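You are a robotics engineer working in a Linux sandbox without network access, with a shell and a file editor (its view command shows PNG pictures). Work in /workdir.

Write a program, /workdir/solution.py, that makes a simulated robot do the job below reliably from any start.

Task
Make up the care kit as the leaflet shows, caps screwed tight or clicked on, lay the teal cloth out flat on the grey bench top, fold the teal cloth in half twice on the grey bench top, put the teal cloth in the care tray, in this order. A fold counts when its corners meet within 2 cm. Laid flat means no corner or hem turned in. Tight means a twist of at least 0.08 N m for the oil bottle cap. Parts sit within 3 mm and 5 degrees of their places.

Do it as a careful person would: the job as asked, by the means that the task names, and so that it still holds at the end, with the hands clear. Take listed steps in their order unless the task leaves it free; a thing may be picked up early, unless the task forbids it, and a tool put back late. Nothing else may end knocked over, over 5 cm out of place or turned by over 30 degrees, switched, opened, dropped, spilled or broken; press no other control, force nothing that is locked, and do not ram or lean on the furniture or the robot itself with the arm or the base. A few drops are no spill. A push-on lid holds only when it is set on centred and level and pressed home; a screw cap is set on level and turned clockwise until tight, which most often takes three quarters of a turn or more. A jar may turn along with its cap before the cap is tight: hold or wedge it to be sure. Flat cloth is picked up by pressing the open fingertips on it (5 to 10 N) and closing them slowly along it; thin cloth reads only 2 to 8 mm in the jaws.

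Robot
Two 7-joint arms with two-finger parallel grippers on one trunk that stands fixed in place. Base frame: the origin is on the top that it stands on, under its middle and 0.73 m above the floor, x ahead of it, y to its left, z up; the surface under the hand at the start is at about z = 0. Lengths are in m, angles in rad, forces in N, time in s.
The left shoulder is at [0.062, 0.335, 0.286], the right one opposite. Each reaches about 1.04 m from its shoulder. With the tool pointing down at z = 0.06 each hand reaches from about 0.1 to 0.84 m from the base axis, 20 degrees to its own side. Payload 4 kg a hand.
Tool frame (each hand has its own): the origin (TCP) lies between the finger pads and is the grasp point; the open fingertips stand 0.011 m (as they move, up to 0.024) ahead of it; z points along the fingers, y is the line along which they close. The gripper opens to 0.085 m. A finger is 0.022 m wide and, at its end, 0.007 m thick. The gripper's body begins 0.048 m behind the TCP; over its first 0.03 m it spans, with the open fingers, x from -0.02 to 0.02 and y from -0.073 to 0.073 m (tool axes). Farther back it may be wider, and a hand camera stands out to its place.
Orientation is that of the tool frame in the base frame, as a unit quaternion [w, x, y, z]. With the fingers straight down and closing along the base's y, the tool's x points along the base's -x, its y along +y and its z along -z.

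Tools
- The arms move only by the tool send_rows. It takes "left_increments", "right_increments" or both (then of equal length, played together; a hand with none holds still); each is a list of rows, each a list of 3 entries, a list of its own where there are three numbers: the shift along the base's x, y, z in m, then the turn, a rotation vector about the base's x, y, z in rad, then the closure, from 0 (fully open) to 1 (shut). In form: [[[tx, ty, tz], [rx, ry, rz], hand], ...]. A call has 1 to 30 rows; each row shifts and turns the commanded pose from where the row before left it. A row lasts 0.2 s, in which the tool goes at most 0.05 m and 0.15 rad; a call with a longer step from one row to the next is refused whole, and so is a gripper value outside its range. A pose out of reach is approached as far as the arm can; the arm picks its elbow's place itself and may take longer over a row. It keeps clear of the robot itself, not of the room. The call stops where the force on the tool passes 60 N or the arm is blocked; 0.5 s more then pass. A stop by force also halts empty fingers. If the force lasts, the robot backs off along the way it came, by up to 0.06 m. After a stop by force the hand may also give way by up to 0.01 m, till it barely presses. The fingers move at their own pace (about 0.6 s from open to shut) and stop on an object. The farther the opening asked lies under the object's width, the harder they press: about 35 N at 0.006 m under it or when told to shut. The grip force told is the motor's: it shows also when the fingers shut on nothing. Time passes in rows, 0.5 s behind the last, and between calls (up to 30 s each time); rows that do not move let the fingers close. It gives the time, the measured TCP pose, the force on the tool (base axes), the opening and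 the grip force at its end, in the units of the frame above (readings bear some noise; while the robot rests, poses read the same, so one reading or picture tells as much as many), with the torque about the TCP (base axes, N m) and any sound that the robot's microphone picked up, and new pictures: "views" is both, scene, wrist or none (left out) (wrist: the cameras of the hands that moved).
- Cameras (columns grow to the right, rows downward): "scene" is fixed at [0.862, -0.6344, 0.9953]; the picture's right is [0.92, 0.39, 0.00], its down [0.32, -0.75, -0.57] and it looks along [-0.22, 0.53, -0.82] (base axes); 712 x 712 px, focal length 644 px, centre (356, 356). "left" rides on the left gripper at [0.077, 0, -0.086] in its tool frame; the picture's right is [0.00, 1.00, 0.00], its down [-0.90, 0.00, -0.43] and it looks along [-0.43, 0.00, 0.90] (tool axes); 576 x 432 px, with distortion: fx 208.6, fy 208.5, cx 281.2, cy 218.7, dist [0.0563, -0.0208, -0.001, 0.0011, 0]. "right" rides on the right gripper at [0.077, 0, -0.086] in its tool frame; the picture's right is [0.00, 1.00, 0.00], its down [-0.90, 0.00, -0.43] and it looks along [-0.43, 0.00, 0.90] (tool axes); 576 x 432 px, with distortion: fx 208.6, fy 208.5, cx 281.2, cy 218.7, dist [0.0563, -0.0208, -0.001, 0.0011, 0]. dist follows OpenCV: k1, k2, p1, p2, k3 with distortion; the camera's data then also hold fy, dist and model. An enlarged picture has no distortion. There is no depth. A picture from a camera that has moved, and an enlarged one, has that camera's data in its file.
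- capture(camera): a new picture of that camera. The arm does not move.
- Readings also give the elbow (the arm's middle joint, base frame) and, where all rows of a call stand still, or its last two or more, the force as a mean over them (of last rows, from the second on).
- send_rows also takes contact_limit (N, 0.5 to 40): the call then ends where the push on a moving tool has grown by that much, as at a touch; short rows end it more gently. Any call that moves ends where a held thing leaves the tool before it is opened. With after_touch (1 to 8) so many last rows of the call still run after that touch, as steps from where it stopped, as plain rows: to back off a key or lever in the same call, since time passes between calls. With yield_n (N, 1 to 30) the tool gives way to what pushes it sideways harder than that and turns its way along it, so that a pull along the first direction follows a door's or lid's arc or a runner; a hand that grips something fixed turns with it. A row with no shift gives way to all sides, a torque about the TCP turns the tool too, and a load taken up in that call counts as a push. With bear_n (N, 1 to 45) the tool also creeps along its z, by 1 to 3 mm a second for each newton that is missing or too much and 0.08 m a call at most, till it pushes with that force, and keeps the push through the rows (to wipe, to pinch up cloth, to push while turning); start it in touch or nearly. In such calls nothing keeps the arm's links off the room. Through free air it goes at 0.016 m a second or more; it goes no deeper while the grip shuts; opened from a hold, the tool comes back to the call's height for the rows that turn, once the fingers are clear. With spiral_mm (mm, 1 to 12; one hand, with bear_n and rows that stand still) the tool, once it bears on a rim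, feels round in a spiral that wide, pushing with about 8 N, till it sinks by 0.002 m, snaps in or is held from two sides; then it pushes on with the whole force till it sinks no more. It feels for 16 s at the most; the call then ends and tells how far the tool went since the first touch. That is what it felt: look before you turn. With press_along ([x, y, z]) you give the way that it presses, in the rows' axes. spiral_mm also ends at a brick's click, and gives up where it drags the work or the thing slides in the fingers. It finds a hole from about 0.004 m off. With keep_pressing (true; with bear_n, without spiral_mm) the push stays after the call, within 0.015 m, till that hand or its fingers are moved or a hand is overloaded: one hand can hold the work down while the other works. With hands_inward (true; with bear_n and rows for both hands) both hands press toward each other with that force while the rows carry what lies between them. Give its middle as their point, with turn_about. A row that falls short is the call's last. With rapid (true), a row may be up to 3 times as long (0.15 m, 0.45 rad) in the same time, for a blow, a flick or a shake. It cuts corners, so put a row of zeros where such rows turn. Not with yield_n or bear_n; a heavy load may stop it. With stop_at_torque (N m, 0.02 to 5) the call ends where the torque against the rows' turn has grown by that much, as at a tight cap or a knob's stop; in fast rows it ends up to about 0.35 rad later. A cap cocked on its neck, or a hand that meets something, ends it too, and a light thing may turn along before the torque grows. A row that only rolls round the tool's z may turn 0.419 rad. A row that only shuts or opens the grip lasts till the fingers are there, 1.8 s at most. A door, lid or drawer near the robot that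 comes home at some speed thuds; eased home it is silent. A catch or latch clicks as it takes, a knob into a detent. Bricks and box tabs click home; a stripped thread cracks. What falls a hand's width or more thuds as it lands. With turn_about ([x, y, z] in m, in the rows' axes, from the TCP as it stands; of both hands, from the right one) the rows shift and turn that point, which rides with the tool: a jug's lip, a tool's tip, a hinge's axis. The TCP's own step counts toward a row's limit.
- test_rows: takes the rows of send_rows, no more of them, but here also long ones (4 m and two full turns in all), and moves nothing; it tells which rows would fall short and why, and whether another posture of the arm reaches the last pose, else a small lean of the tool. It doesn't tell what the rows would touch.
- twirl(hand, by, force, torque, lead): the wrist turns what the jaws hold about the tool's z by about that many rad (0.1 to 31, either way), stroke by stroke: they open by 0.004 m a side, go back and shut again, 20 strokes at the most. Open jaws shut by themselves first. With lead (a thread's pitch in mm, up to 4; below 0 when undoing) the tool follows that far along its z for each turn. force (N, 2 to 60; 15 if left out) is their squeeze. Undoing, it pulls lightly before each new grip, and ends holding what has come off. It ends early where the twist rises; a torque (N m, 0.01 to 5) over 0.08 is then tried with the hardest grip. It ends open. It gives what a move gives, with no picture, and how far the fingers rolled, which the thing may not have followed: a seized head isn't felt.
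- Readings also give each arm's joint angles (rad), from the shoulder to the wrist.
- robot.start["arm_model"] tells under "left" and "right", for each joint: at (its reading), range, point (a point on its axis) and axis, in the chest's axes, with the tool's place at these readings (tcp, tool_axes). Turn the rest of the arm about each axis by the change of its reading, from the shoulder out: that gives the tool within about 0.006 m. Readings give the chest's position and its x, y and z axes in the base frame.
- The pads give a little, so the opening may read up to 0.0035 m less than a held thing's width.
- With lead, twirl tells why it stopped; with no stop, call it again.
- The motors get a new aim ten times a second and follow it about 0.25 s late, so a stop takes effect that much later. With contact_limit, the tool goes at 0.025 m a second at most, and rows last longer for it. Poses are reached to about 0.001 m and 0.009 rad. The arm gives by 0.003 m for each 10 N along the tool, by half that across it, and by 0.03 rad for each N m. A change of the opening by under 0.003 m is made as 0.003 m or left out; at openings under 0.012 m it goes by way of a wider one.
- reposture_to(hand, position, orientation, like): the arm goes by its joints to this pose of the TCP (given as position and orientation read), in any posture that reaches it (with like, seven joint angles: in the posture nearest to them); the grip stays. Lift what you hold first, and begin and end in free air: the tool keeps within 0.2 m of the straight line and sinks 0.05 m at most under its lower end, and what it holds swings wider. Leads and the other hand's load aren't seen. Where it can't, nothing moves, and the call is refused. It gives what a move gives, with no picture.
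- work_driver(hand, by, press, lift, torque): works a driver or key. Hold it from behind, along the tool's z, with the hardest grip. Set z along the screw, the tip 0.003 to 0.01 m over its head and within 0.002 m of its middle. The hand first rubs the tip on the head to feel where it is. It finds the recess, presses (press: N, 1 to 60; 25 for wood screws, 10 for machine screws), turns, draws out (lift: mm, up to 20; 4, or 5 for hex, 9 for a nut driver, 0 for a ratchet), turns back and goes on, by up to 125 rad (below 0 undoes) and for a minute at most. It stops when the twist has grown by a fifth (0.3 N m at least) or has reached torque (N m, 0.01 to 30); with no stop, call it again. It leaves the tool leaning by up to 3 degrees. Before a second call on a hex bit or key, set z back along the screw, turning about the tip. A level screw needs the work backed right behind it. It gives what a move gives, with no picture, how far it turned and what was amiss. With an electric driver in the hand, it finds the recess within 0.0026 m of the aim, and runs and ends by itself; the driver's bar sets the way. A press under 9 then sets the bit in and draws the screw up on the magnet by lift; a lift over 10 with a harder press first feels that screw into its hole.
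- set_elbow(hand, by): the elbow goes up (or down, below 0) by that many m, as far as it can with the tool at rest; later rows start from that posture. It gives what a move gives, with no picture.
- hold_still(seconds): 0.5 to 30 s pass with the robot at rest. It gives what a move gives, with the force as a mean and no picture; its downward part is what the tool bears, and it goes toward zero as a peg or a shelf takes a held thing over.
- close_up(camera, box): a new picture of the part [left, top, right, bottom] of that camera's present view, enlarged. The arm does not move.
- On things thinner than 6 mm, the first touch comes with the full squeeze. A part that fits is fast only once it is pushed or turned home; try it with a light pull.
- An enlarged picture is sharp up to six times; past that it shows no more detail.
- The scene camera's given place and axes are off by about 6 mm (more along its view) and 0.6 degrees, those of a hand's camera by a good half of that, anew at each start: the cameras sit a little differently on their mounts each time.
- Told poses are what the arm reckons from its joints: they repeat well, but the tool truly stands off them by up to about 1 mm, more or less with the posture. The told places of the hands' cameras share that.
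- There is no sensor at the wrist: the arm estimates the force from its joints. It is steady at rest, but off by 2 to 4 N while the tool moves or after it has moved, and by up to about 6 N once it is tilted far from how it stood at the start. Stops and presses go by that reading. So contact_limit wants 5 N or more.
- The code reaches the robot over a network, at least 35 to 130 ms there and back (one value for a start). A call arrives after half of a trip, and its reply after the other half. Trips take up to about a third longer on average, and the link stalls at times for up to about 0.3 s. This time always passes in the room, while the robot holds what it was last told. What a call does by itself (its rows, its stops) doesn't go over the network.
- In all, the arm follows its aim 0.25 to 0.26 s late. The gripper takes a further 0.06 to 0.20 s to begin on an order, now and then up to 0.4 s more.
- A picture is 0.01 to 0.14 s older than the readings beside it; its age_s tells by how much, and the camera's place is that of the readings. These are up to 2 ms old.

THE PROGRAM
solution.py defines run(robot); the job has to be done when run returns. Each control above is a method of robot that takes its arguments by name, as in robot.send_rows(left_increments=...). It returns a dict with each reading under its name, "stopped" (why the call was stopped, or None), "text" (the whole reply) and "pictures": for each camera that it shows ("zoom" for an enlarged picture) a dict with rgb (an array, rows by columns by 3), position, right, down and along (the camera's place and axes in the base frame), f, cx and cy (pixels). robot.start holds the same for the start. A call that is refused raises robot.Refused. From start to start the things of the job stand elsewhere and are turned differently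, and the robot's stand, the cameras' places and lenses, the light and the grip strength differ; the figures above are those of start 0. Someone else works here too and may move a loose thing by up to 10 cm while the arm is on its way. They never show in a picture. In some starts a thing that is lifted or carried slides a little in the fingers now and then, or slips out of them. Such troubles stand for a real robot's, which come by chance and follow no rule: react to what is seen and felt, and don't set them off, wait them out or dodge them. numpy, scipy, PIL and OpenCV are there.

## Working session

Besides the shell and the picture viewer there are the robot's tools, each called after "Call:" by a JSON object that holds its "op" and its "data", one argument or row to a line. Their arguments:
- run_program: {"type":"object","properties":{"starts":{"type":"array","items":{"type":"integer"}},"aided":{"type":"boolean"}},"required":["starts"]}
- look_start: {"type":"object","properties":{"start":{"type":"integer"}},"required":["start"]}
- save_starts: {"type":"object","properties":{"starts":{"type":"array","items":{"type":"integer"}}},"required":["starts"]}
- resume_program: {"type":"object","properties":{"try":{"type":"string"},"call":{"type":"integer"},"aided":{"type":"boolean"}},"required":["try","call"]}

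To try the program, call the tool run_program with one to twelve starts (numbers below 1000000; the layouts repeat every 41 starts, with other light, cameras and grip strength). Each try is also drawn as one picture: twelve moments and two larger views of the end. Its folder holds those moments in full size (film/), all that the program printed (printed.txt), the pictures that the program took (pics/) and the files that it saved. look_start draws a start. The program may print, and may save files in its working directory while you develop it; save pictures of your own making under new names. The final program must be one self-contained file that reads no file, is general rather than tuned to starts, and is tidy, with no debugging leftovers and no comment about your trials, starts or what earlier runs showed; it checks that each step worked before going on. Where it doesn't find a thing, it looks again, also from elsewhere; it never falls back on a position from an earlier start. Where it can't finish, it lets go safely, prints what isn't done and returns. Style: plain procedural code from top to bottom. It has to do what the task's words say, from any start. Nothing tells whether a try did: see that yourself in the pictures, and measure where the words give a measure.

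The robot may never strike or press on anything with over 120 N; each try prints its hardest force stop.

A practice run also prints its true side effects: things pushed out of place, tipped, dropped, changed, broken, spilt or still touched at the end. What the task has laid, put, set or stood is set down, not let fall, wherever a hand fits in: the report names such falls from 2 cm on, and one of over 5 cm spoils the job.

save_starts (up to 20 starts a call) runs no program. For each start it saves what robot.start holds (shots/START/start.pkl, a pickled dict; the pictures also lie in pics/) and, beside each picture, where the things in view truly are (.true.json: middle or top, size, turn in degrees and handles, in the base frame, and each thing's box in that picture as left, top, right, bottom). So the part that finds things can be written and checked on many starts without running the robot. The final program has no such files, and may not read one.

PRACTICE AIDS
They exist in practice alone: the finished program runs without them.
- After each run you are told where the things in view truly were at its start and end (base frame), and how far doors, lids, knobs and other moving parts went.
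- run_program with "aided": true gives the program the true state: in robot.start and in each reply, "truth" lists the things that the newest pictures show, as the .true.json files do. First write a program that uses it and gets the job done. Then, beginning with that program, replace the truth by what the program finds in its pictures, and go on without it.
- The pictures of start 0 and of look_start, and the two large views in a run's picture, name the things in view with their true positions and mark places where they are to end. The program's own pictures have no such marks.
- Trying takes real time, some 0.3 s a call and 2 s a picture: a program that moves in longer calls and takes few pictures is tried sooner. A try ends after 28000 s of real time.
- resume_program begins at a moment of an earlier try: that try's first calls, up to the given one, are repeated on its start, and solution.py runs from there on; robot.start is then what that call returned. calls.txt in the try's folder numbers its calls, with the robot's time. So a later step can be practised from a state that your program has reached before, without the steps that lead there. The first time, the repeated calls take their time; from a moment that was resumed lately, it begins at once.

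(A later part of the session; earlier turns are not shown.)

```bash
cd /workdir && cat src/c_cloth.py && cat exp/c8.py
```

```text
# ---------------------------------------------------------------- seeing the cloth

CLOTH = 0.293


def free_middle():
    """The middle of the bench between the leaflet, the front edge and the tray."""
    c, R = S["tray"]
    return vec(0.548, min(-0.03, (c + np.vstack(TRAY_PIECES) @ R.T)[:, 1].min() - 0.19), 0)


def outline(v, centre, z):
    """The cloth's outline, counterclockwise with a point every millimetre."""
    mask, _ = plan_view(v, centre, 0.45, z, image=tinted(v, "cloth"))
    mask = cv2.morphologyEx((mask > 0.5).astype(np.uint8), cv2.MORPH_CLOSE, np.ones((5, 5), np.uint8))
    contours, _ = cv2.findContours(mask, cv2.RETR_EXTERNAL, cv2.CHAIN_APPROX_NONE)
    if not contours or max(map(cv2.contourArea, contours)) < 3000:
        return None
    P = (max(contours, key=cv2.contourArea)[:, 0, ::-1] + 0.5) * 0.001 - 0.45 + centre[:2]
    P = ndimage.gaussian_filter1d(P if spread(P) > 0 else P[::-1], 1.2, axis=0, mode="wrap")
    way = np.r_[0, np.cumsum(np.linalg.norm(np.roll(P, -1, 0) - P, axis=1))]
    steps = np.arange(0, way[-1], 0.001)
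    S["dbg"] = v
    return np.column_stack([np.interp(steps, way[:-1], P[:, 0]), np.interp(steps, way[:-1], P[:, 1]), 0 * steps])


def spread(P):
    """The share of the open cloth's area that an outline encloses."""
    return float(np.sum(P[:, 0] * np.roll(P[:, 1], -1) - P[:, 1] * np.roll(P[:, 0], -1))) / 2 / CLOTH ** 2


def look_at_cloth(centre=None, z=0.003):
    """The outline from above; looks again from elsewhere while the cloth is not wholly in view."""
    centre = free_middle() if centre is None else centre
    for shift in (0.25, -0.15, 0.4, 0):
        p = hand_for_eye("left", at(centre + 0.05 * EX, 0.43), down(-np.pi))
        move({h: (at(S[h]["p"], max(S[h]["p"][2], 0.2)), None, OPEN) for h in HANDS},
             {"left": (p, leaned("left", p, down(-np.pi), span=0.7)), "right": (vec(0.42, -0.45, 0.28), down(-np.pi))})
        v = snap("left", centre, 0.29, 0.0)
        P = outline(v, centre, z)
        if P is not None and in_picture(v, project(v, P), 6).all():
            return P
        centre = free_middle() + shift * EY if P is None else P.mean(0)
    raise Failed("the cloth was not found")


def turning(P, reach):
    before, after = P - np.roll(P, reach, 0), np.roll(P, -reach, 0) - P
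    return np.arctan2(np.cross(before, after)[:, 2], (before * after).sum(1))


def vertices(P):
    turn = turning(P, 10) + turning(P, 22)
    return np.flatnonzero((turn == ndimage.maximum_filter1d(turn, 31, mode="wrap")) & (turn > 1.1))


def inward(P, i):
    return unit(unit(P[i - 40] - P[i]) + unit(P[(i + 40) % len(P)] - P[i]))


def four_sides(P):
    """Fits four straight sides to an outline. Gives their corners, counterclockwise, and how far it strays from them."""
    u = heading(np.radians(cv2.minAreaRect((P[:, :2] * 1000).astype(np.float32))[2]))
    w = np.cross(EZ, u)
    ends = [int(np.argmax(P @ d)) for d in (u + w, w - u, -u - w, u - w)]
    normals, offsets = [], []
    for i, j in zip(ends, ends[1:] + ends[:1]):
        side = P[(i + np.arange((j - i) % len(P) + 2)) % len(P), :2]
        dx, dy, x, y = cv2.fitLine((1000 * side).astype(np.float32), cv2.DIST_L1, 0, 0.01, 0.01)[:, 0]
        normal = vec(dy, -dx) * np.sign(vec(dx, dy) @ (side[-1] - side[0]))
        normals.append(normal)
        offsets.append(normal @ vec(x, y) / 1000)
    normals, offsets = np.array(normals), np.array(offsets)
    K = np.array([at(np.linalg.lstsq(normals[[k - 1, k]], offsets[[k - 1, k]], rcond=None)[0], 0) for k in range(4)])
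    return K, float(abs((P[:, :2] @ normals.T - offsets).max(1)).max())


def sides_of(K):
    return np.linalg.norm(np.roll(K, -1, 0) - K, axis=1)


def lies_flat(P, slack):
    """Whether the outline has the open cloth's sides and corners, but for so much."""
    K, stray = four_sides(P)
    cut = np.linalg.norm(P[:, None] - K, axis=2).min(0)
    trace("FLAT", slack, spread(P), sides_of(K), cut, stray)
    return sides_of(K).min() > CLOTH - slack and cut.max() < 0.8 * slack and stray < 0.004 + 0.5 * slack


def hems(P, trailing):
    """Pairs of the outline's vertices, the likeliest ends of a hem first."""
    found, n = [], len(P)
    for i, j in itertools.permutations(vertices(P), 2):
        run, length = P[(i + np.arange((j - i) % n + 1)) % n], norm(P[j] - P[i])
        if length < 0.19 or len(run) > 420:
            continue
        u = unit(P[j] - P[i])
        w = np.cross(EZ, u)
        bulge = (run - P[i]) @ w
        angles = [np.arctan2(d @ w, d @ t) for d, t in ((P[i - 35] - P[i], u), (P[(j + 35) % n] - P[j], -u))]
        skew = [min(abs(a - np.pi / 2), 0.8) for a in angles]
        score = min(length, CLOTH) - 4 * max(0, length - CLOTH - 0.01) + 2 * bulge.min() - bulge.max()
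        score -= 0.07 * min(skew) + 0.04 * max(skew)
        if trailing is not None and spread(P) < 0.7:
            behind = (P @ trailing).max() - P[[i, j]] @ trailing
            score -= 0.4 * behind.min() + 0.1 * behind.max()
        found.append((score, i, j))
    return sorted(found, reverse=True)


# ---------------------------------------------------------------- handling the cloth

BITE = 0.04


def tips(h):
    return S[h]["p"] + reach_of_tips(S[h]["gap"]) * S[h]["R"][:, 2]


def holds(h):
    return 0.0007 < S[h]["gap"] < 0.03


def yaw_range(h, p):
    """The yaws that the last wrist joint allows at p, with some room."""
    middle = bearing(p - shoulder(h)) - np.pi * SIDE_OF[h]
    return middle - 2.72, middle + 2.72


def tips_at(h, p, yaw, gap=0.0, splay=0 * EZ, level=True):
    """The pose with the fingertips' lowest edge at p; level keeps both fingers at one height."""
    R = rot(splay) @ down(np.clip(yaw, *yaw_range(h, p)))
    R = leaned(h, p + 0.02 * EZ, R, R[:, 1] if level else None, 0.675)
    return p + EZ * 0.011 * abs(R[2, 0]) - reach_of_tips(gap) * R[:, 2], R, gap


def easy_yaw(h, p, closing, turn=0.0, later=None, outward=0 * EZ):
    """Of the two yaws that close the fingers along a line, the one that suits the wrist now and after a turn."""
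    def cost(yaw):
        over = [abs(a - np.clip(a, *yaw_range(h, q))) for a, q in ((yaw, p), (yaw + turn, p if later is None else later))]
        return 2 * over[0] + over[1] + heading(yaw) @ outward
    return min(bearing(closing) + np.pi * np.arange(-3.5, 4), key=cost)


def fits(poses):
    """Whether hands in these poses are over the bench, in reach and clear of the things and of each other."""
    points = [p + 0.005 * EZ + hand_points(gap) @ R.T for p, R, gap in poses.values()]
    if len(points) == 2 and np.linalg.norm(points[0][:, None] - points[1], axis=2).min() < 0.02:
        return False
    if max(hand[:12, 0].max() for hand in points) > 0.74:
        return False
    return room(np.vstack(points), ["bench"]) > 0.006 and all(arm_span(h, p, R) < 0.695 for h, (p, R, _) in poses.items())


def way_onto(poses):
    """Legs that turn the hands while they are high and well apart, and then set them down."""
    return [{h: (p + vec(0, 0.08 * SIDE_OF[h], 0.17), R, gap) for h, (p, R, gap) in poses.items()},
            {h: (p + 0.07 * EZ, R, gap) for h, (p, R, gap) in poses.items()}, poses]


def lift_off(hands):
    move({h: (S[h]["p"] + 0.08 * EZ,) for h in hands}, {h: (S[h]["p"] + vec(0, 0.05 * SIDE_OF[h], 0.19),) for h in hands})


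def pinch(poses, force=7, least=0.001):
    """Presses the open fingers on the cloth and shuts them slowly; tells whether each hand holds at least so much."""
    if not done(move(*way_onto(poses))):
        return False
    rows = round(max(gap for _, _, gap in poses.values()) / 0.008)
    move({**{h: () for h in poses}, "rows": 3}, {**{h: (None, None, 0.0) for h in poses}, "rows": rows, "ease": True},
         {"rows": 1}, bear_n=force)
    trace("GAPS", [S[h]["gap"] for h in poses], [gap for _, _, gap in poses.values()], force)
    return all(holds(h) and S[h]["gap"] > least for h in poses)


def unpinch(shifts, bite):
    """Opens the fingers while they press and shift, so that they smooth the pleats out, and lifts off."""
    move({**{h: () for h in shifts}, "rows": 2},
         {**{h: (S[h]["p"] + shift, None, bite) for h, shift in shifts.items()}, "rows": round(bite / 0.01), "ease": True}, bear_n=5)
    lift_off(shifts)


def trail_out(h):
    """Lets the cloth hang from one hand and draws it out along the middle of the free bench."""
    other, middle = HANDS[h == "left"], free_middle() - 0.02 * EX
    first, last = (0.17, -0.26) if h == "right" else (-0.2, 0.12)
    move({other: (at(S[other]["p"], max(S[other]["p"][2], 0.2)), None, OPEN)},
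         {other: (vec(0.45, 0.5 * SIDE_OF[other], 0.3), down(yaw_of(S[other]["R"])))})
    yaw = easy_yaw(h, tips(h), S[h]["R"][:, 1], outward=-heading(yaw_of(S[h]["R"])) * 9)
    move({h: (at(S[h]["p"], max(S[h]["p"][2], 0.25)),), "speed": 0.18},
         {h: tips_at(h, middle + vec(0, first, 0.38), yaw, level=False), "speed": 0.18},
         {h: tips_at(h, middle + vec(0, last, 0.015), yaw, level=False), "speed": 0.18})
    move({h: (None, None, BITE), "rows": 3})
    lift_off([h])


def put_down():
    """Ends a lift that went wrong with the cloth on the bench and both hands empty."""
    held = [h for h in HANDS if holds(h)]
    if len(held) == 1 and tips(held[0])[2] > 0.05:
        return trail_out(held[0])
    if held:
        move({h: (at(S[h]["p"], min(0.04, S[h]["p"][2])),) for h in held}, contact_limit=10)
    move({"left": (None, None, BITE), "right": (None, None, BITE), "rows": 3})
    lift_off([h for h in HANDS if S[h]["p"][2] < 0.15] or HANDS)


def abreast(stroke, middle, share=1.0, speed=0.18, slack=0.0):
    """A leg that brings the two pinches either side of middle, with a share of the stroke's turn made."""
    leg, turn = {"speed": speed}, share * stroke["turn"]
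    for h, side in SIDE_OF.items():
        out = side * heading(stroke["line"] + turn)
        leg[h] = tips_at(h, middle + out * (stroke["span"] - slack) / 2, stroke["yaws"][h] + turn, 0.0,
                         np.cross(EZ, out) * stroke["splay"], share == 0 or middle[2] < 0.03 and stroke["level"])
    return leg


def plan_stroke(holds_on, goals, bite, level=False, z=0.003, heel=0.0):
    """Plans to pinch the cloth with both hands and lay it down elsewhere, the pinched edge leading.

    holds_on: choices of two points, the lines to close the fingers along, and the side that is to lead.
    goals: choices of the way to lay it and where the pinches are to end.
    """
    strokes = []
    for (ends, closings, outer), order, (way, end) in itertools.product(holds_on, (1, -1), goals):
        ends, closings = ends[::order], closings[::order]
        line, span = np.pi / 2 + wrap(bearing(ends[0] - ends[1]) - np.pi / 2), norm(ends[0] - ends[1])
        outer = heading(line + np.pi / 2) * np.sign(outer @ heading(line + np.pi / 2))
        turn = wrap(bearing(way) - bearing(outer))
        if max(abs(line - np.pi / 2), abs(line + turn - np.pi / 2)) > 2.05:
            continue
        stroke = dict(line=line, turn=turn, span=span, way=way, end=end, start=(ends[0] + ends[1]) / 2, level=level, bite=bite,
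                      splay=0.09 * (span < 0.17 and not level), yaws={}, poses={}, closings=dict(zip(HANDS, closings)))
        for h, p, closing in zip(HANDS, ends, closings):
            out = SIDE_OF[h] * heading(line)
            yaw = easy_yaw(h, p, closing, turn, end + rot(EZ * turn) @ out * span / 2, out * (9 if stroke["splay"] else 0.1))
            stroke["yaws"][h] = yaw
            stroke["poses"][h] = tips_at(h, p + z * EZ, yaw, bite, np.cross(EZ, out) * stroke["splay"] + np.cross(EZ, outer) * heel)
        lean = max(np.arccos(-R[2, 2]) for _, R, _ in stroke["poses"].values())
        if lean < 0.45 and fits(stroke["poses"]):
            strokes.append((abs(turn) + 4 * lean + 0.5 * abs(line + turn - np.pi / 2), stroke))
    for cost, stroke in sorted(strokes, key=lambda s: s[0]):
        if reachable(*way_onto(stroke["poses"]), abreast(stroke, at(stroke["start"], 0.15), 0), abreast(stroke, stroke["end"] + 0.05 * EZ)):
            trace("STROKE", cost, np.degrees([stroke["line"], stroke["turn"], *stroke["yaws"].values()]).round(), stroke["span"], stroke["way"])
            return stroke
    trace("NOSTROKE", len(strokes))
    return None


def pull_taut(stroke, limit):
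    """Draws the hands slowly apart, up to a span or till the cloth is taut, and leaves it just so."""
    for _ in range(6):
        span = norm(tips("left") - tips("right"))
        if span > limit - 0.004 or not all(map(holds, HANDS)):
            break
        before = S["right"]["force"][1] - S["left"]["force"][1]
        rows = int((limit - span) / 0.004) + 1
        move({**{h: (S[h]["p"] + side * EY * (limit - span) / 2,) for h, side in SIDE_OF.items()}, "rows": rows}, contact_limit=3.5)
        if S["right"]["force"][1] - S["left"]["force"][1] > max(before + 2, 3):
            span = norm(tips("left") - tips("right")) - 0.008
            break
    trace("SPAN", stroke["span"], limit, span, S["left"]["force"], S["right"]["force"])
    stroke["span"] = span


def lift_and_lay(stroke, length, limit=0.0, run_up=0.056, over=0.0, slack=0.0):
    """Lifts and lays what is pinched, with so much cloth hanging under the fingers; tells whether both still hold."""
    start, way, end = stroke["start"], stroke["way"], stroke["end"]
    top = max(over, end[2]) + length + 0.026
    midway = at(end - way * (length + run_up) * 0.55, top)
    legs = [abreast(stroke, at(start, z), 0, 0.15) for z in (0.02, min(top, 0.15))]
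    legs += [abreast(stroke, at(start + t * (midway - start), top), t) for t in (0.33, 0.67, 1)]
    if not done(move(*legs)):
        return False
    if limit > stroke["span"]:
        pull_taut(stroke, limit)
    first = end - way * (length + run_up) + EZ * (length + 0.026)
    if not all(map(holds, HANDS)) or not done(move(abreast(stroke, first, speed=0.12), {"rows": 4})):
        return False
    snap("scene", at(first, length / 2), length / 2 + 0.1)
    path = ((length - 0.03 + run_up / 2, length - 0.029, 0.24, 0), (0.045 + run_up / 7, 0.042, 0.18, 0), (0.013, 0.012, 0.14, 0), (0, 0, 0.05, slack))
    legs = [abreast(stroke, end - back * way + z * EZ, 1, speed, give) for back, z, speed, give in path]
    return done(move(*legs)) and all(map(holds, HANDS))


def ease_off(way, bite):
    """Opens the fingers from a fold, tips its ridge forward and lifts off."""
    move({**{h: (None, None, 0.6 * bite) for h in HANDS}, "rows": 3},
         {**{h: (S[h]["p"] + (0.8 * bite - 0.008) * way + 0.004 * EZ,) for h in HANDS}, "speed": 0.05})
    lift_off(HANDS)


# ---------------------------------------------------------------- opening, folding and stowing the cloth

def smooth_out(P):
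    """Presses on opposite corners and draws them apart, as long as a diagonal is short."""
    for _ in range(3):
        K = four_sides(P)[0]
        pairs = [sorted(K[[k, k + 2]], key=lambda p: -p[1]) for k in (0, 1)]
        outs = [unit(a - b) for a, b in pairs]
        out = min(outs, key=lambda d: np.ptp(P @ d))
        short = CLOTH * 2 ** 0.5 - np.ptp(P @ out)
        if short < 0.009 or not lies_flat(P, 0.034):
            break
        ends = {h: P[np.argmax(P @ out * side)] for h, side in SIDE_OF.items()}
        poses = {h: tips_at(h, p - 0.02 * SIDE_OF[h] * out + 0.003 * EZ, easy_yaw(h, p, out)) for h, p in ends.items()}
        trace("SMOOTH", short)
        if not fits(poses) or not reachable(*way_onto(poses)) or not done(move(*way_onto(poses))):
            break
        move({"left": (), "right": (), "rows": 2},
             {**{h: (S[h]["p"] + side * out * (min(short, 0.03) / 2 + 0.003),) for h, side in SIDE_OF.items()}, "speed": 0.025}, bear_n=5)
        lift_off(HANDS)
        P = look_at_cloth()
        show(P, [], "smoothed")
    return P


def by_one_hand(P, attempt):
    """Draws the cloth out by one of the points that stick out farthest."""
    points = sorted(vertices(P), key=lambda k: -norm(P[k] - P.mean(0)) + 0.3 * P[k, 1] + 0.03 * np.sin(attempt * k))
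    for k, h in itertools.product([*points, *range(0, len(P), 50)], HANDS[::-1]):
        p = P[k] + 0.034 * inward(P, k)
        poses = {h: tips_at(h, p + 0.003 * EZ, easy_yaw(h, p, inward(P, k)), 0.052)}
        if fits(poses):
            show(P, [p], "one")
            if h == "right":
                go("left", vec(0.45, 0.47, 0.3))
            return trail_out(h) if pinch(poses) else put_down()
    raise Failed("there is no way to take the cloth")


def on_hem(P, i, j, bite):
    """Where to pinch a hem at its end i, closing along it, so that the outer finger just stands on the cloth."""
    u = unit(P[j] - P[i])
    w = np.cross(EZ, u) * np.sign(np.cross(EZ, u) @ (P.mean(0) - P[i]))
    contour = (1000 * P[:, :2]).astype(np.float32)
    line = [P[i] + 0.015 * w + t * u for t in np.arange(-0.005, 0.03, 0.001)]
    first = next((p for p in line if cv2.pointPolygonTest(contour, tuple(1000 * p[:2]), False) > 0), line[-1])
    return first + (bite / 2 + 0.011) * u, -u


def open_cloth():
    """Lifts and lays the cloth by its likeliest hem till it lies flat; gives its outline then."""
    middle, trailing, areas, misses = free_middle(), None, [0.0, 0.0], 0
    for attempt in range(S.get("tries", 24)):
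        P = look_at_cloth()
        if lies_flat(P, 0.034):
            show(P, [], "near")
            P = smooth_out(P)
            if lies_flat(P, 0.018):
                return P
        area, choices = spread(P), []
        kind = S["sid"] % 3
        for score, i, j in hems(P, trailing)[:4] if area > 0.33 else ():
            if score > 0.12:
                bite = (0.04, 0.052, 0.056)[kind] + 0.008 * min(misses, 1)
                if kind == 2:
                    grips = [(P[k] + (bite / 2 + 0.016) * inward(P, k), -inward(P, k)) for k in (i, j)]
                    taut = CLOTH - 0.029 - 1.41 * bite
                else:
                    grips = [on_hem(P, i, j, bite), on_hem(P, j, i, bite)]
                    taut = CLOTH - 0.019 - 2 * bite
                choices.append((grips, bite, [np.cross(P[j] - P[i], EZ)], taut if area > 0.7 else 0.3, 0))
        few = np.arange(0, len(P), 4)
        far = np.linalg.norm(P[few, None] - P[few], axis=2)
        i, j = few[list(np.unravel_index(np.argmax(far), far.shape))]
        if far.max() > 0.2:
            grips = [(P[k] + 0.034 * inward(P, k), -inward(P, k)) for k in (i, j)]
            choices.append((grips, 0.052, [side * np.cross(P[j] - P[i], EZ) for side in (1, -1)], 0.31, 0.04))
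        stuck, stroke = area < 0.6 and area < max(areas[-2:]) + 0.02 and min(areas[-2:]) > 0, None
        for grips, bite, outers, limit, aside in [] if stuck else choices[misses // 2:]:
            goals = [(way, middle + (0.133 - aside) * way - aside * EY + 0.004 * EZ) for way in (EX, -EX)]
            stroke = plan_stroke([(*zip(*grips), outer) for outer in outers], goals, bite, True)
            if stroke:
                break
        if not stroke:
            by_one_hand(P, attempt)
            trailing, areas, misses = None, [0.0, 0.0], 0
            continue
        show(P, [p for p, _ in grips], ("hem%d" % kind) if len(outers) == 1 else "ends")
        if not pinch(stroke["poses"]):
            unpinch({h: 0 * EZ for h in HANDS}, bite)
            misses += 1
            continue
        stroke["span"] = max(0.155, min(stroke["span"] - 0.6 * bite, limit))
        if lift_and_lay(stroke, 0.262, limit, slack=0.01):
            unpinch({h: rot(EZ * stroke["turn"]) @ d * (bite / 2 + 0.007) for h, d in stroke["closings"].items()}, bite)
            trailing, misses = -stroke["way"], 0
            areas.append(area)
        else:
            put_down()
    raise Failed("the cloth would not lie flat")


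def fold(P, goals, grips, least):
    """Pinches an oblong at both ends of the line that halves its longer sides, and lays it down doubled."""
    for bite, force in grips:
        K = four_sides(P)[0]
        holds_on = []
        for k in (0, 1):
            if sides_of(K)[k] > 0.8 * CLOTH:
                a, b = (K[k] + K[k + 1]) / 2, (K[k + 2] + K[k - 1]) / 2
                along = np.cross(EZ, unit(a - b))
                holds_on += [([a - 0.018 * unit(a - b), b + 0.018 * unit(a - b)], [along, along], side * along) for side in (1, -1)]
        stroke = plan_stroke(holds_on, goals, bite, z=0.005)
        if not stroke:
            return False
        show(P, [p for p, _, _ in stroke["poses"].values()], "fold %.3f" % bite)
        if not pinch(stroke["poses"], force, least):
            unpinch({h: 0 * EZ for h in HANDS}, bite)
            P = look_at_cloth()
        elif lift_and_lay(stroke, (CLOTH - bite) / 2 + 0.002):
            ease_off(stroke["way"], bite)
            return True
        else:
            put_down()
            return False
    return False


def stow(P, outer, kind):
    """Pinches the folded cloth along its last fold and lays it into the tray's compartment."""
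    K = four_sides(P)[0]
    k = np.argmax((K + np.roll(K, 1, 0)) @ outer)
    along = unit(K[k] - K[k - 1])
    outer = np.cross(along, EZ)
    bite, depth, heel = ((0.064, 0.044, 0.0), (0.06, 0.02, 0.11))[kind]
    ends = [K[k] - 0.018 * along - depth * outer, K[k - 1] + 0.018 * along - depth * outer]
    c, R = S["tray"]
    length = CLOTH / 2 - depth - bite / 2 + 0.002
    stroke = plan_stroke([(ends, [outer, outer], outer)], [(-R[:, 1], c + R @ vec(0, 0.04 - length, 0.017))], bite, z=0.009 - heel * 0.04, heel=heel)
    if not stroke:
        return False
    show(P, ends, "stow %d" % kind)
    pinch(stroke["poses"], 10)
    snap("scene", at(stroke["start"], 0.02), 0.1)
    if not lift_and_lay(stroke, length + 0.005, run_up=0.024, over=0.04 + 0.085 * (R[1, 1] < -0.4)):
        put_down()
        return False
    unpinch({h: stroke["way"] * (bite / 2) for h in HANDS}, bite - 0.01 * kind)
    return True
def run(robot):
    dev_begin(robot); S['tries']=8
    try:
        ready_arms(); calibrate_left()
        S['things']={n:seat_of(n) for n in NAMES}
        m=free_middle()
        for round in range(1):
            P=open_cloth()
            if not fold(P,[(heading(a),m+0.03*EY+0.058*heading(a)+0.007*EZ) for a in (np.pi/2+0.1,-np.pi/2+0.1,np.pi/2-0.1,-np.pi/2-0.1)],[(0.04,7),(0.052,7)],0.001): continue
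            P=look_at_cloth(); log('SIDES',*four_sides(P),sides_of(four_sides(P)[0])); snap('left',P.mean(0),0.19,0.0)
            way=EX*np.sign(-S['tray'][1][:,1]@vec(1,0.3,0))
            if not fold(P,[(way,m+0.03*EY+0.04*way+0.01*EZ)],[((0.056,10),(0.07,8))[S['sid']%2],(0.084,10),(0.07,16)],0.0033): continue
            P=look_at_cloth(); log('SIDES',*four_sides(P),sides_of(four_sides(P)[0])); snap('left',P.mean(0),0.12,0.0)
            if not stow(P,way,S['sid']//2%2): continue
            P=look_at_cloth(S['tray'][0]-0.035*S['tray'][1][:,1],0.01); show(P,[],'end'); snap('left',P.mean(0),0.12,0.0)
            return
        show(look_at_cloth(),[],'failed')
    except Failed as e:
        log('FAILED',e); print('FAILED',e); show(look_at_cloth(),[],'failed')
```

```bash
cd /workdir && cat src/a_core.py && cat src/z_dev.py
```

```text
import itertools

import numpy as np
import cv2
from scipy import ndimage
from scipy.optimize import least_squares
from scipy.spatial.transform import Rotation

HANDS = ("left", "right")
EX, EY, EZ = np.eye(3)
OPEN = 0.085
SIDE_OF = {"left": 1, "right": -1}
S = {}


class Failed(Exception):
    """A step could not be done."""


# ---------------------------------------------------------------- geometry

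def vec(*a):
    return np.array(a, float)


def norm(v):
    return float(np.linalg.norm(v))


def unit(v):
    return np.asarray(v, float) / max(norm(v), 1e-12)


def rot(v):
    return cv2.Rodrigues(np.array(v, float))[0]


def rotvec(R):
    return Rotation.from_matrix(R).as_rotvec()


def wrap(a):
    return (a + np.pi) % (2 * np.pi) - np.pi


def heading(a):
    return vec(np.cos(a), np.sin(a), 0)


def bearing(v):
    return float(np.arctan2(v[1], v[0]))


def at(p, z):
    return vec(p[0], p[1], z)


def frame(z, y):
    """Axes (as columns) with the given z and with y as near to the given one as can be."""
    z = unit(z)
    x = unit(np.cross(y, z))
    return np.column_stack([x, np.cross(z, x), z])


def down(yaw, lean=0.0):
    """Tool pointing down, its camera looking along the heading yaw; lean swings the fingers that way."""
    return frame(-EZ * np.cos(lean) + heading(yaw) * np.sin(lean), heading(yaw + np.pi / 2))


def yaw_of(R):
    return bearing(R[:, 1]) - np.pi / 2


# ---------------------------------------------------------------- motion

def note(reply):
    """Keeps the readings of a reply, and what was heard."""
    S["heard"] += " ".join(line for line in reply.get("text", "").split("\n") if line.startswith("heard"))
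    for h in HANDS:
        if h + "_position" in reply:
            w, x, y, z = reply[h + "_orientation"]
            S[h].update(p=vec(*reply[h + "_position"]), R=Rotation.from_quat([x, y, z, w]).as_matrix(),
                        gap=reply[h + "_finger_gap"], force=vec(*reply[h + "_contact_force"]),
                        q=vec(*reply[h + "_joint angles"]))
    return reply


def resync(h):
    """Takes the measured pose as the commanded one."""
    S[h].update(aim=S[h]["p"].copy(), aim_R=S[h]["R"].copy())


def begin(robot):
    S.update(robot=robot, first=robot.start, left={}, right={}, scene={}, things={}, placed=[], held=None, heard="")
    note(robot.start)
    for h in HANDS:
        S[h]["grip"] = closure(S[h]["gap"])
        resync(h)


def closure(gap):
    return float(np.clip(1 - gap / OPEN, 0, 1))


def reach_of_tips(gap):
    """How far the fingertips stand ahead of the TCP."""
    return 0.024 - 0.013 * (gap / OPEN) ** 2.6


def shoulder(h):
    return vec(0.06, 0.33 * SIDE_OF[h], 0.286)


def turn_between(h, p0, R0, roll, p1, R1):
    """Splits a turn into a swing of the tool's z and a roll round it that the last wrist joint allows."""
    axis = np.cross(R0[:, 2], R1[:, 2])
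    swing = unit(axis) * np.arctan2(norm(axis), R0[:, 2] @ R1[:, 2])
    twist = float(rotvec((rot(swing) @ R0).T @ R1)[2])
    swept = wrap(bearing(p1 - 0.31 * R1[:, 2] - shoulder(h)) - bearing(p0 - 0.31 * R0[:, 2] - shoulder(h)))
    ends = [(roll + SIDE_OF[h] * (t + swept), t) for t in (twist, twist - 2 * np.pi, twist + 2 * np.pi)]
    end, twist = min(ends, key=lambda e: 20 * max(0, abs(e[0]) - 3.0) + abs(e[1]))
    return swing, twist, end


def roll_along(h, poses):
    """The largest angle of the last wrist joint, and all its turning, on a way through these poses."""
    p, R, roll = S[h]["aim"], S[h]["aim_R"], S[h]["q"][6]
    most, turns = 0.0, []
    for p1, R1 in poses:
        _, twist, roll = turn_between(h, p, R, roll, p1, R1)
        p, R, most = p1, R1, max(most, abs(roll))
        turns.append(abs(twist))
    return most, turns


def arm_span(h, p, R):
    """From the shoulder to the wrist."""
    return norm(p - 0.31 * R[:, 2] - shoulder(h))


def leaned(h, p, R, axis=None, span=0.69):
    """The axes R, leaned no more than it takes to reach p with a bent elbow."""
    if axis is None:
        axis = unit(np.cross(p - shoulder(h), EZ))
    options = [rot(axis * a) @ R for a in sorted(np.radians(np.arange(-40, 41, 2)), key=abs)]
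    return min(options, key=lambda option: max(arm_span(h, p, option), span))


def rows_for(legs, coarse=False):
    """Poses for legs such as {"left": (position, axes, gap), "speed": m a second}; None keeps what is."""
    hands = [h for h in HANDS if any(h in leg for leg in legs)]
    state = {h: [S[h]["aim"], S[h]["aim_R"], S[h]["grip"], S[h]["q"][6]] for h in hands}
    poses = {h: [] for h in hands}
    for leg in legs:
        parts, n = {}, leg.get("rows", 1)
        for h in hands:
            p0, R0, g0, roll = state[h]
            p1, R1, gap = (tuple(leg.get(h, ())) + (None,) * 3)[:3]
            p1, R1 = (p0 if p1 is None else vec(*p1)), (R0 if R1 is None else R1)
            g1 = g0 if gap is None else closure(gap)
            swing, twist, roll = turn_between(h, p0, R0, roll, p1, R1)
            n = max(n, norm(p1 - p0) / (0.2 * leg.get("speed", 0.24)), np.hypot(norm(swing), twist) / 0.147)
            parts[h], state[h] = (p0, p1, R0, swing, twist, g0, g1), [p1, R1, g1, roll]
        n = int(np.ceil(min(n / 6, 4) if coarse else n - 1e-6))
        for h, (p0, p1, R0, swing, twist, g0, g1) in parts.items():
            for t in np.arange(1, n + 1) / n:
                g = g0 + t * (g1 - g0) if leg.get("ease") else g1
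                poses[h].append((p0 + t * (p1 - p0), rot(t * swing) @ R0 @ rot(EZ * t * twist), g))
    return poses


def increments(poses):
    rows = {}
    for h, path in poses.items():
        before = [(S[h]["aim"], S[h]["aim_R"], 0)] + path
        rows[h + "_increments"] = [[(p - p0).tolist(), rotvec(R @ R0.T).tolist(), float(np.clip(g, 0, 1))]
                                   for (p0, R0, _), (p, R, g) in zip(before, path)]
    return rows


def reachable(*legs):
    try:
        text = S["robot"].test_rows(**increments(rows_for(legs, coarse=True)))["text"]
    except S["robot"].Refused as refusal:
        text = "fall short " + str(refusal)
    trace("test", text)
    return "fall short" not in text


def miss(h):
    """How far the hand is from its commanded pose, a turn counting as the way it makes 0.15 m off."""
    return max(norm(S[h]["p"] - S[h]["aim"]), 0.15 * norm(rotvec(S[h]["R"] @ S[h]["aim_R"].T)))


def move(*legs, **options):
    """Plays the legs one after the other; gives the last reply, with "done" if nothing stopped them."""
    poses = rows_for(legs)
    count = len(next(iter(poses.values())))
    for first in range(0, count, 30):
        part = {h: path[first:first + 30] for h, path in poses.items()}
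        reply = note(S["robot"].send_rows(**increments(part), **options))
        for h, path in part.items():
            S[h].update(zip(("aim", "aim_R", "grip"), path[-1]))
        if not reply["stopped"] and "bear_n" not in options and max(map(miss, part)) > 0.003:
            reply = note(S["robot"].send_rows(**increments({h: path[-1:] for h, path in part.items()})))
        reply["done"] = not reply["stopped"] and ("bear_n" in options or max(map(miss, part)) < 0.014)
        trace("move", reply, poses)
        for h in part:
            if reply["stopped"] or "bear_n" in options or (miss(h) > 0.002 and norm(S[h]["force"]) < 8):
                resync(h)
        if not reply["done"]:
            break
    return reply


def done(reply):
    return reply["done"]


def go(h, p=None, R=None, gap=None, speed=0.24, **options):
    return move({h: (p, R, gap), "speed": speed}, **options)


# ---------------------------------------------------------------- pictures

def view_of(camera, pic):
    """A picture with its camera's place, corrected by what is known of the mount."""
    v = dict(rgb=pic["rgb"], camera=camera, f=pic["f"], fy=pic.get("fy", pic["f"]), cx=pic["cx"], cy=pic["cy"],
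             dist=pic.get("dist"), told_p=vec(*pic["position"]),
             told_R=Rotation.from_matrix(np.column_stack([pic["right"], pic["down"], pic["along"]])).as_matrix())
    if camera in HANDS:
        v.update(tcp=S[camera]["p"].copy(), tool=S[camera]["R"].copy(), gap=S[camera]["gap"])
    return mounted(v, S[camera].get("mount", np.zeros(6)))


def mounted(v, mount):
    return dict(v, p=v["told_p"] + v["told_R"] @ mount[:3], R=v["told_R"] @ rot(mount[3:]))


def project(v, points):
    q = (np.asarray(points, float) - v["p"]) @ v["R"]
    z = np.maximum(q[..., 2], 1e-3)
    x, y = q[..., 0] / z, q[..., 1] / z
    if v["dist"] is not None:
        k1, k2, p1, p2, _ = v["dist"]
        r2 = np.minimum(x * x + y * y, 3.0)
        s = 1 + k1 * r2 + k2 * r2 * r2
        x, y = x * s + 2 * p1 * x * y + p2 * (r2 + 2 * x * x), y * s + p1 * (r2 + 2 * y * y) + 2 * p2 * x * y
    return np.stack([v["f"] * x + v["cx"] - 0.5, v["fy"] * y + v["cy"] - 0.5], -1)


def ray(v, pixel):
    return unit(v["R"] @ vec((pixel[0] + 0.5 - v["cx"]) / v["f"], (pixel[1] + 0.5 - v["cy"]) / v["fy"], 1))


def camera_now(camera):
    """The camera's whole view as it stands now, without a picture."""
    first = S["first"]
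    v = view_of(camera, first["pictures"][camera])
    if camera in HANDS:
        w, x, y, z = first[camera + "_orientation"]
        turn = S[camera]["R"] @ Rotation.from_quat([x, y, z, w]).as_matrix().T
        v["told_p"] = S[camera]["p"] + turn @ (v["told_p"] - vec(*first[camera + "_position"]))
        v["told_R"] = turn @ v["told_R"]
    return mounted(v, np.zeros(6))


def snap(camera, centre, radius, height=None):
    """An enlarged picture of a ball round centre, or of a drum of that half height."""
    v = camera_now(camera)
    if height is None:
        across = frame(centre - v["p"], v["R"][:, 1])
        rim = [centre + radius * across @ heading(a) for a in np.arange(12) * np.pi / 6]
    else:
        rim = [centre + radius * heading(a) + EZ * z for a in np.arange(12) * np.pi / 6 for z in (-height, height)]
    uv = project(v, rim)
    size = vec(v["rgb"].shape[1], v["rgb"].shape[0])
    low, high = np.clip(uv.min(0), 0, size), np.clip(uv.max(0), 0, size)
    half = np.minimum(np.maximum((high - low) / 2, size / 12), size / 2)
    middle = np.clip((low + high) / 2, half, size - half)
    box = [int(round(b)) for b in (*(middle - half), *(middle + half))]
    reply = note(S["robot"].close_up(camera=camera, box=box))
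    v = view_of(camera, reply["pictures"]["zoom"])
    trace("snap", reply, v)
    return v


def hand_for_eye(h, eye, R):
    """Where the TCP has to be for the hand's camera to be at eye."""
    return vec(*eye) - R @ vec(0.077, 0, -0.086)


def plan_view(v, centre, half, z=0.0, pitch=0.001, image=None):
    """The picture redrawn on the level z: rows run along x, columns along y. Also gives what was in view."""
    n = int(round(2 * half / pitch))
    steps = (np.arange(n) + 0.5) * pitch - half
    x, y = np.meshgrid(centre[0] + steps, centre[1] + steps, indexing="ij")
    uv = project(v, np.stack([x, y, np.full_like(x, z)], -1)).astype(np.float32)
    image = v["rgb"] if image is None else image
    seen = cv2.remap(np.ones(image.shape[:2], np.uint8), uv[..., 0], uv[..., 1], cv2.INTER_NEAREST) > 0
    return cv2.remap(image, uv[..., 0], uv[..., 1], cv2.INTER_LINEAR), seen

# ---- development helpers
import time, pickle, os
from PIL import Image
T0=time.time(); CNT=[0]; TRUTH={}
def fmt(x):
    if isinstance(x,np.ndarray): return str(np.round(x,4).tolist())
    if isinstance(x,(float,np.floating)): return str(round(float(x),4))
    if isinstance(x,(list,tuple)): return '('+' '.join(fmt(y) for y in x)+')'
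    if isinstance(x,dict): return '{'+' '.join(str(k)+':'+fmt(y) for k,y in x.items())+'}'
    return str(x)
def log(*a):
    with open('log.txt','a') as f: f.write(' '.join(fmt(x) for x in a)+'\n')
def keep_truth(reply):
    for t in reply.get('truth') or []:
        TRUTH[t['name']+(' top' if 'top' in t and t['name']=='care tray' else '')]=t
def trace(kind,*a):
    if kind=='move':
        reply,poses=a; off={h:miss(h)>0.014 for h in poses}
        keep_truth(reply)
        extra=reply['text'].split('chest axes')[1].split('\n',1)[1:]
        log('  mv t=%.1f w=%d'%(reply['clock'],time.time()-T0),*[(h[0],len(poses[h]),S[h]['p'],'e',np.round(1000*(S[h]['p']-S[h]['aim']),1),'gap',S[h]['gap'],'F',S[h]['force'],'q7',S[h]['q'][6],'OFF' if off[h] else '') for h in poses],*[e[:400].replace('\n',' ') for e in extra if not e.startswith('stops so far') or reply['stopped']])
    elif kind=='snap':
        reply,v=a
        keep_truth(reply)
        CNT[0]+=1; v['id']=CNT[0]
        ok,buf=cv2.imencode('.png',v['rgb'][...,::-1]); open('v%03d.png'%CNT[0],'wb').write(buf.tobytes())
        pickle.dump(dict({k:x for k,x in v.items() if k!='rgb'},truth=dict(TRUTH)),open('v%03d.pkl'%CNT[0],'wb'))
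        log('  snap',CNT[0],v['camera'])
    elif kind=='test':
        if 'every row' not in a[0]: log('  test',a[0][:330].replace('\n',' '))
    elif kind=='found':
        n=a[0]; t=TRUTH.get(TN[n])
        if n not in S['things']: log('NOTFOUND',*a)
        else:
            c,R=S['things'][n]
            log('found',n,a[1],middle_of(n,c,R),'tilt %.1f yaw %.0f'%(np.degrees(np.arccos(min(1,R[2,2]))),np.degrees(bearing(R[:,0]))),*(('err',np.round(1000*(middle_of(n,c,R)-t['centre']),1),t['tilt'],t['yaw']) if t else ()))
    elif kind=='survey':
        log('SURVEY t=%d'%(time.time()-T0),[(n,np.round(np.array(off_seat(n))*(1000,1000,57),1)) for n in S['placed'][-1:] if n in S['things']])
    elif kind=='img':
        Image.fromarray(a[1]).save('d%03d_%s.png'%(CNT[0],a[0]))
    else: log(kind,*a)
IDS={(0.4754, 0.432, 0.3127): 0, (0.3919, 0.5143, 0.3505): 1, (0.4647, 0.5045, 0.2773): 2, (0.3949, 0.3744, 0.3131): 3, (0.4372, 0.4503, 0.3449): 4, (0.4168, 0.3496, 0.292): 5, (0.4627, 0.4927, 0.2627): 6, (0.4794, 0.5658, 0.2987): 7, (0.442, 0.4768, 0.2466): 8, (0.4069, 0.477, 0.3294): 9, (0.4994, 0.4907, 0.326): 10, (0.4241, 0.5352, 0.335): 11, (0.4317, 0.4536, 0.2793): 12, (0.516, 0.4579, 0.2992): 13, (0.4185, 0.4665, 0.3023): 14, (0.4406, 0.4909, 0.2819): 15, (0.4945, 0.5117, 0.2654): 16, (0.4664, 0.5258, 0.2838): 17, (0.2601, 0.7613, 0.2477): 18, (0.4245, 0.4613, 0.2662): 19, (0.4976, 0.4952, 0.251): 20, (0.4447, 0.4432, 0.2562): 21, (0.3929, 0.427, 0.3225): 22, (0.4583, 0.5027, 0.334): 23, (0.4159, 0.4688, 0.2643): 24, (0.4575, 0.5974, 0.2679): 25, (0.4112, 0.4731, 0.278): 26, (0.3949, 0.4362, 0.3239): 27, (0.4059, 0.4524, 0.288): 28, (0.3978, 0.3708, 0.3398): 29}
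def start_id(): return IDS.get(tuple(S["robot"].start["left_position"]),-1)

def dev_begin(robot):
    if 'left_position' not in robot.start or 'right_position' not in robot.start: robot.start.update(robot.hold_still(seconds=0.5))
    begin(robot); keep_truth(robot.start); S['sid']=start_id()
    if not all(c in (robot.start.get('pictures') or {}) for c in ('left','right','scene')):
        pics={}
        for c in ('left','right','scene'):
            r=note(robot.capture(camera=c)); pics[c]=r['pictures'][c]; keep_truth(r)
        S['first']=dict(note(robot.hold_still(seconds=0.5)),pictures=pics)
    for h in HANDS:
        if S[h]['gap']<0.012: S[h]['grip']=1.0
def show(P,marks=(),text=''):
    v=S['dbg']; centre=at(P.mean(0),0); centre=free_middle() if centre[1]<0.15 else centre; half=0.24
    img,_=plan_view(v,centre,half,0.003); img=np.clip(img*(130/max(np.median(img[img>0]),1)),0,255).astype(np.uint8)
    def px(k): q=((vec(*k[:2])-centre[:2]+half)*1000).astype(int); return int(q[1]),int(q[0])
    t=TRUTH.get('teal cloth'); text='%d %s A%.2f'%(S['sid'],text,spread(P))
    for q in P[::6]: cv2.circle(img,px(q),1,(255,255,255),-1)
    if t:
        for i,k in enumerate(t['own_corners']):
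            cv2.circle(img,px(k),4,(255,0,0),2); cv2.putText(img,'%d'%i,(px(k)[0]+5,px(k)[1]),0,0.8,(255,255,0),2)
        C=np.array(t['own_corners']); d=np.sort([norm(C[i]-C[j]) for i in range(4) for j in range(i)])
        log('TRUTH',text,t['lies_open'],t['top_z'],'pairs',np.round(1000*d),t['own_corners']); text+=' o%.2f'%(t['lies_open'])
    for m in marks: cv2.circle(img,px(m),9,(255,255,255),3)
    img=np.ascontiguousarray(img[20:460]); cv2.putText(img,text,(3,435),0,0.9,(255,255,255),2)
    S['shown']=S.get('shown',0)+1
    trace('img','%02d_plan'%S['shown'],img)
def drawn(v,name,c,R):
    img=v['rgb'].copy(); P,n=edges_of(name)(c,R,v)
    for u in project(v,c+P@R.T):
        if in_picture(v,u): img[int(round(u[1])),int(round(u[0]))]=(0,255,0)
    return img
TN={OIL:'worktop oil bottle',SOAP:'wood soap bottle',TIN:'beeswax tin',OIL_CAP:'oil bottle cap',SOAP_CAP:'soap bottle cap',LID:'beeswax tin lid'}
```

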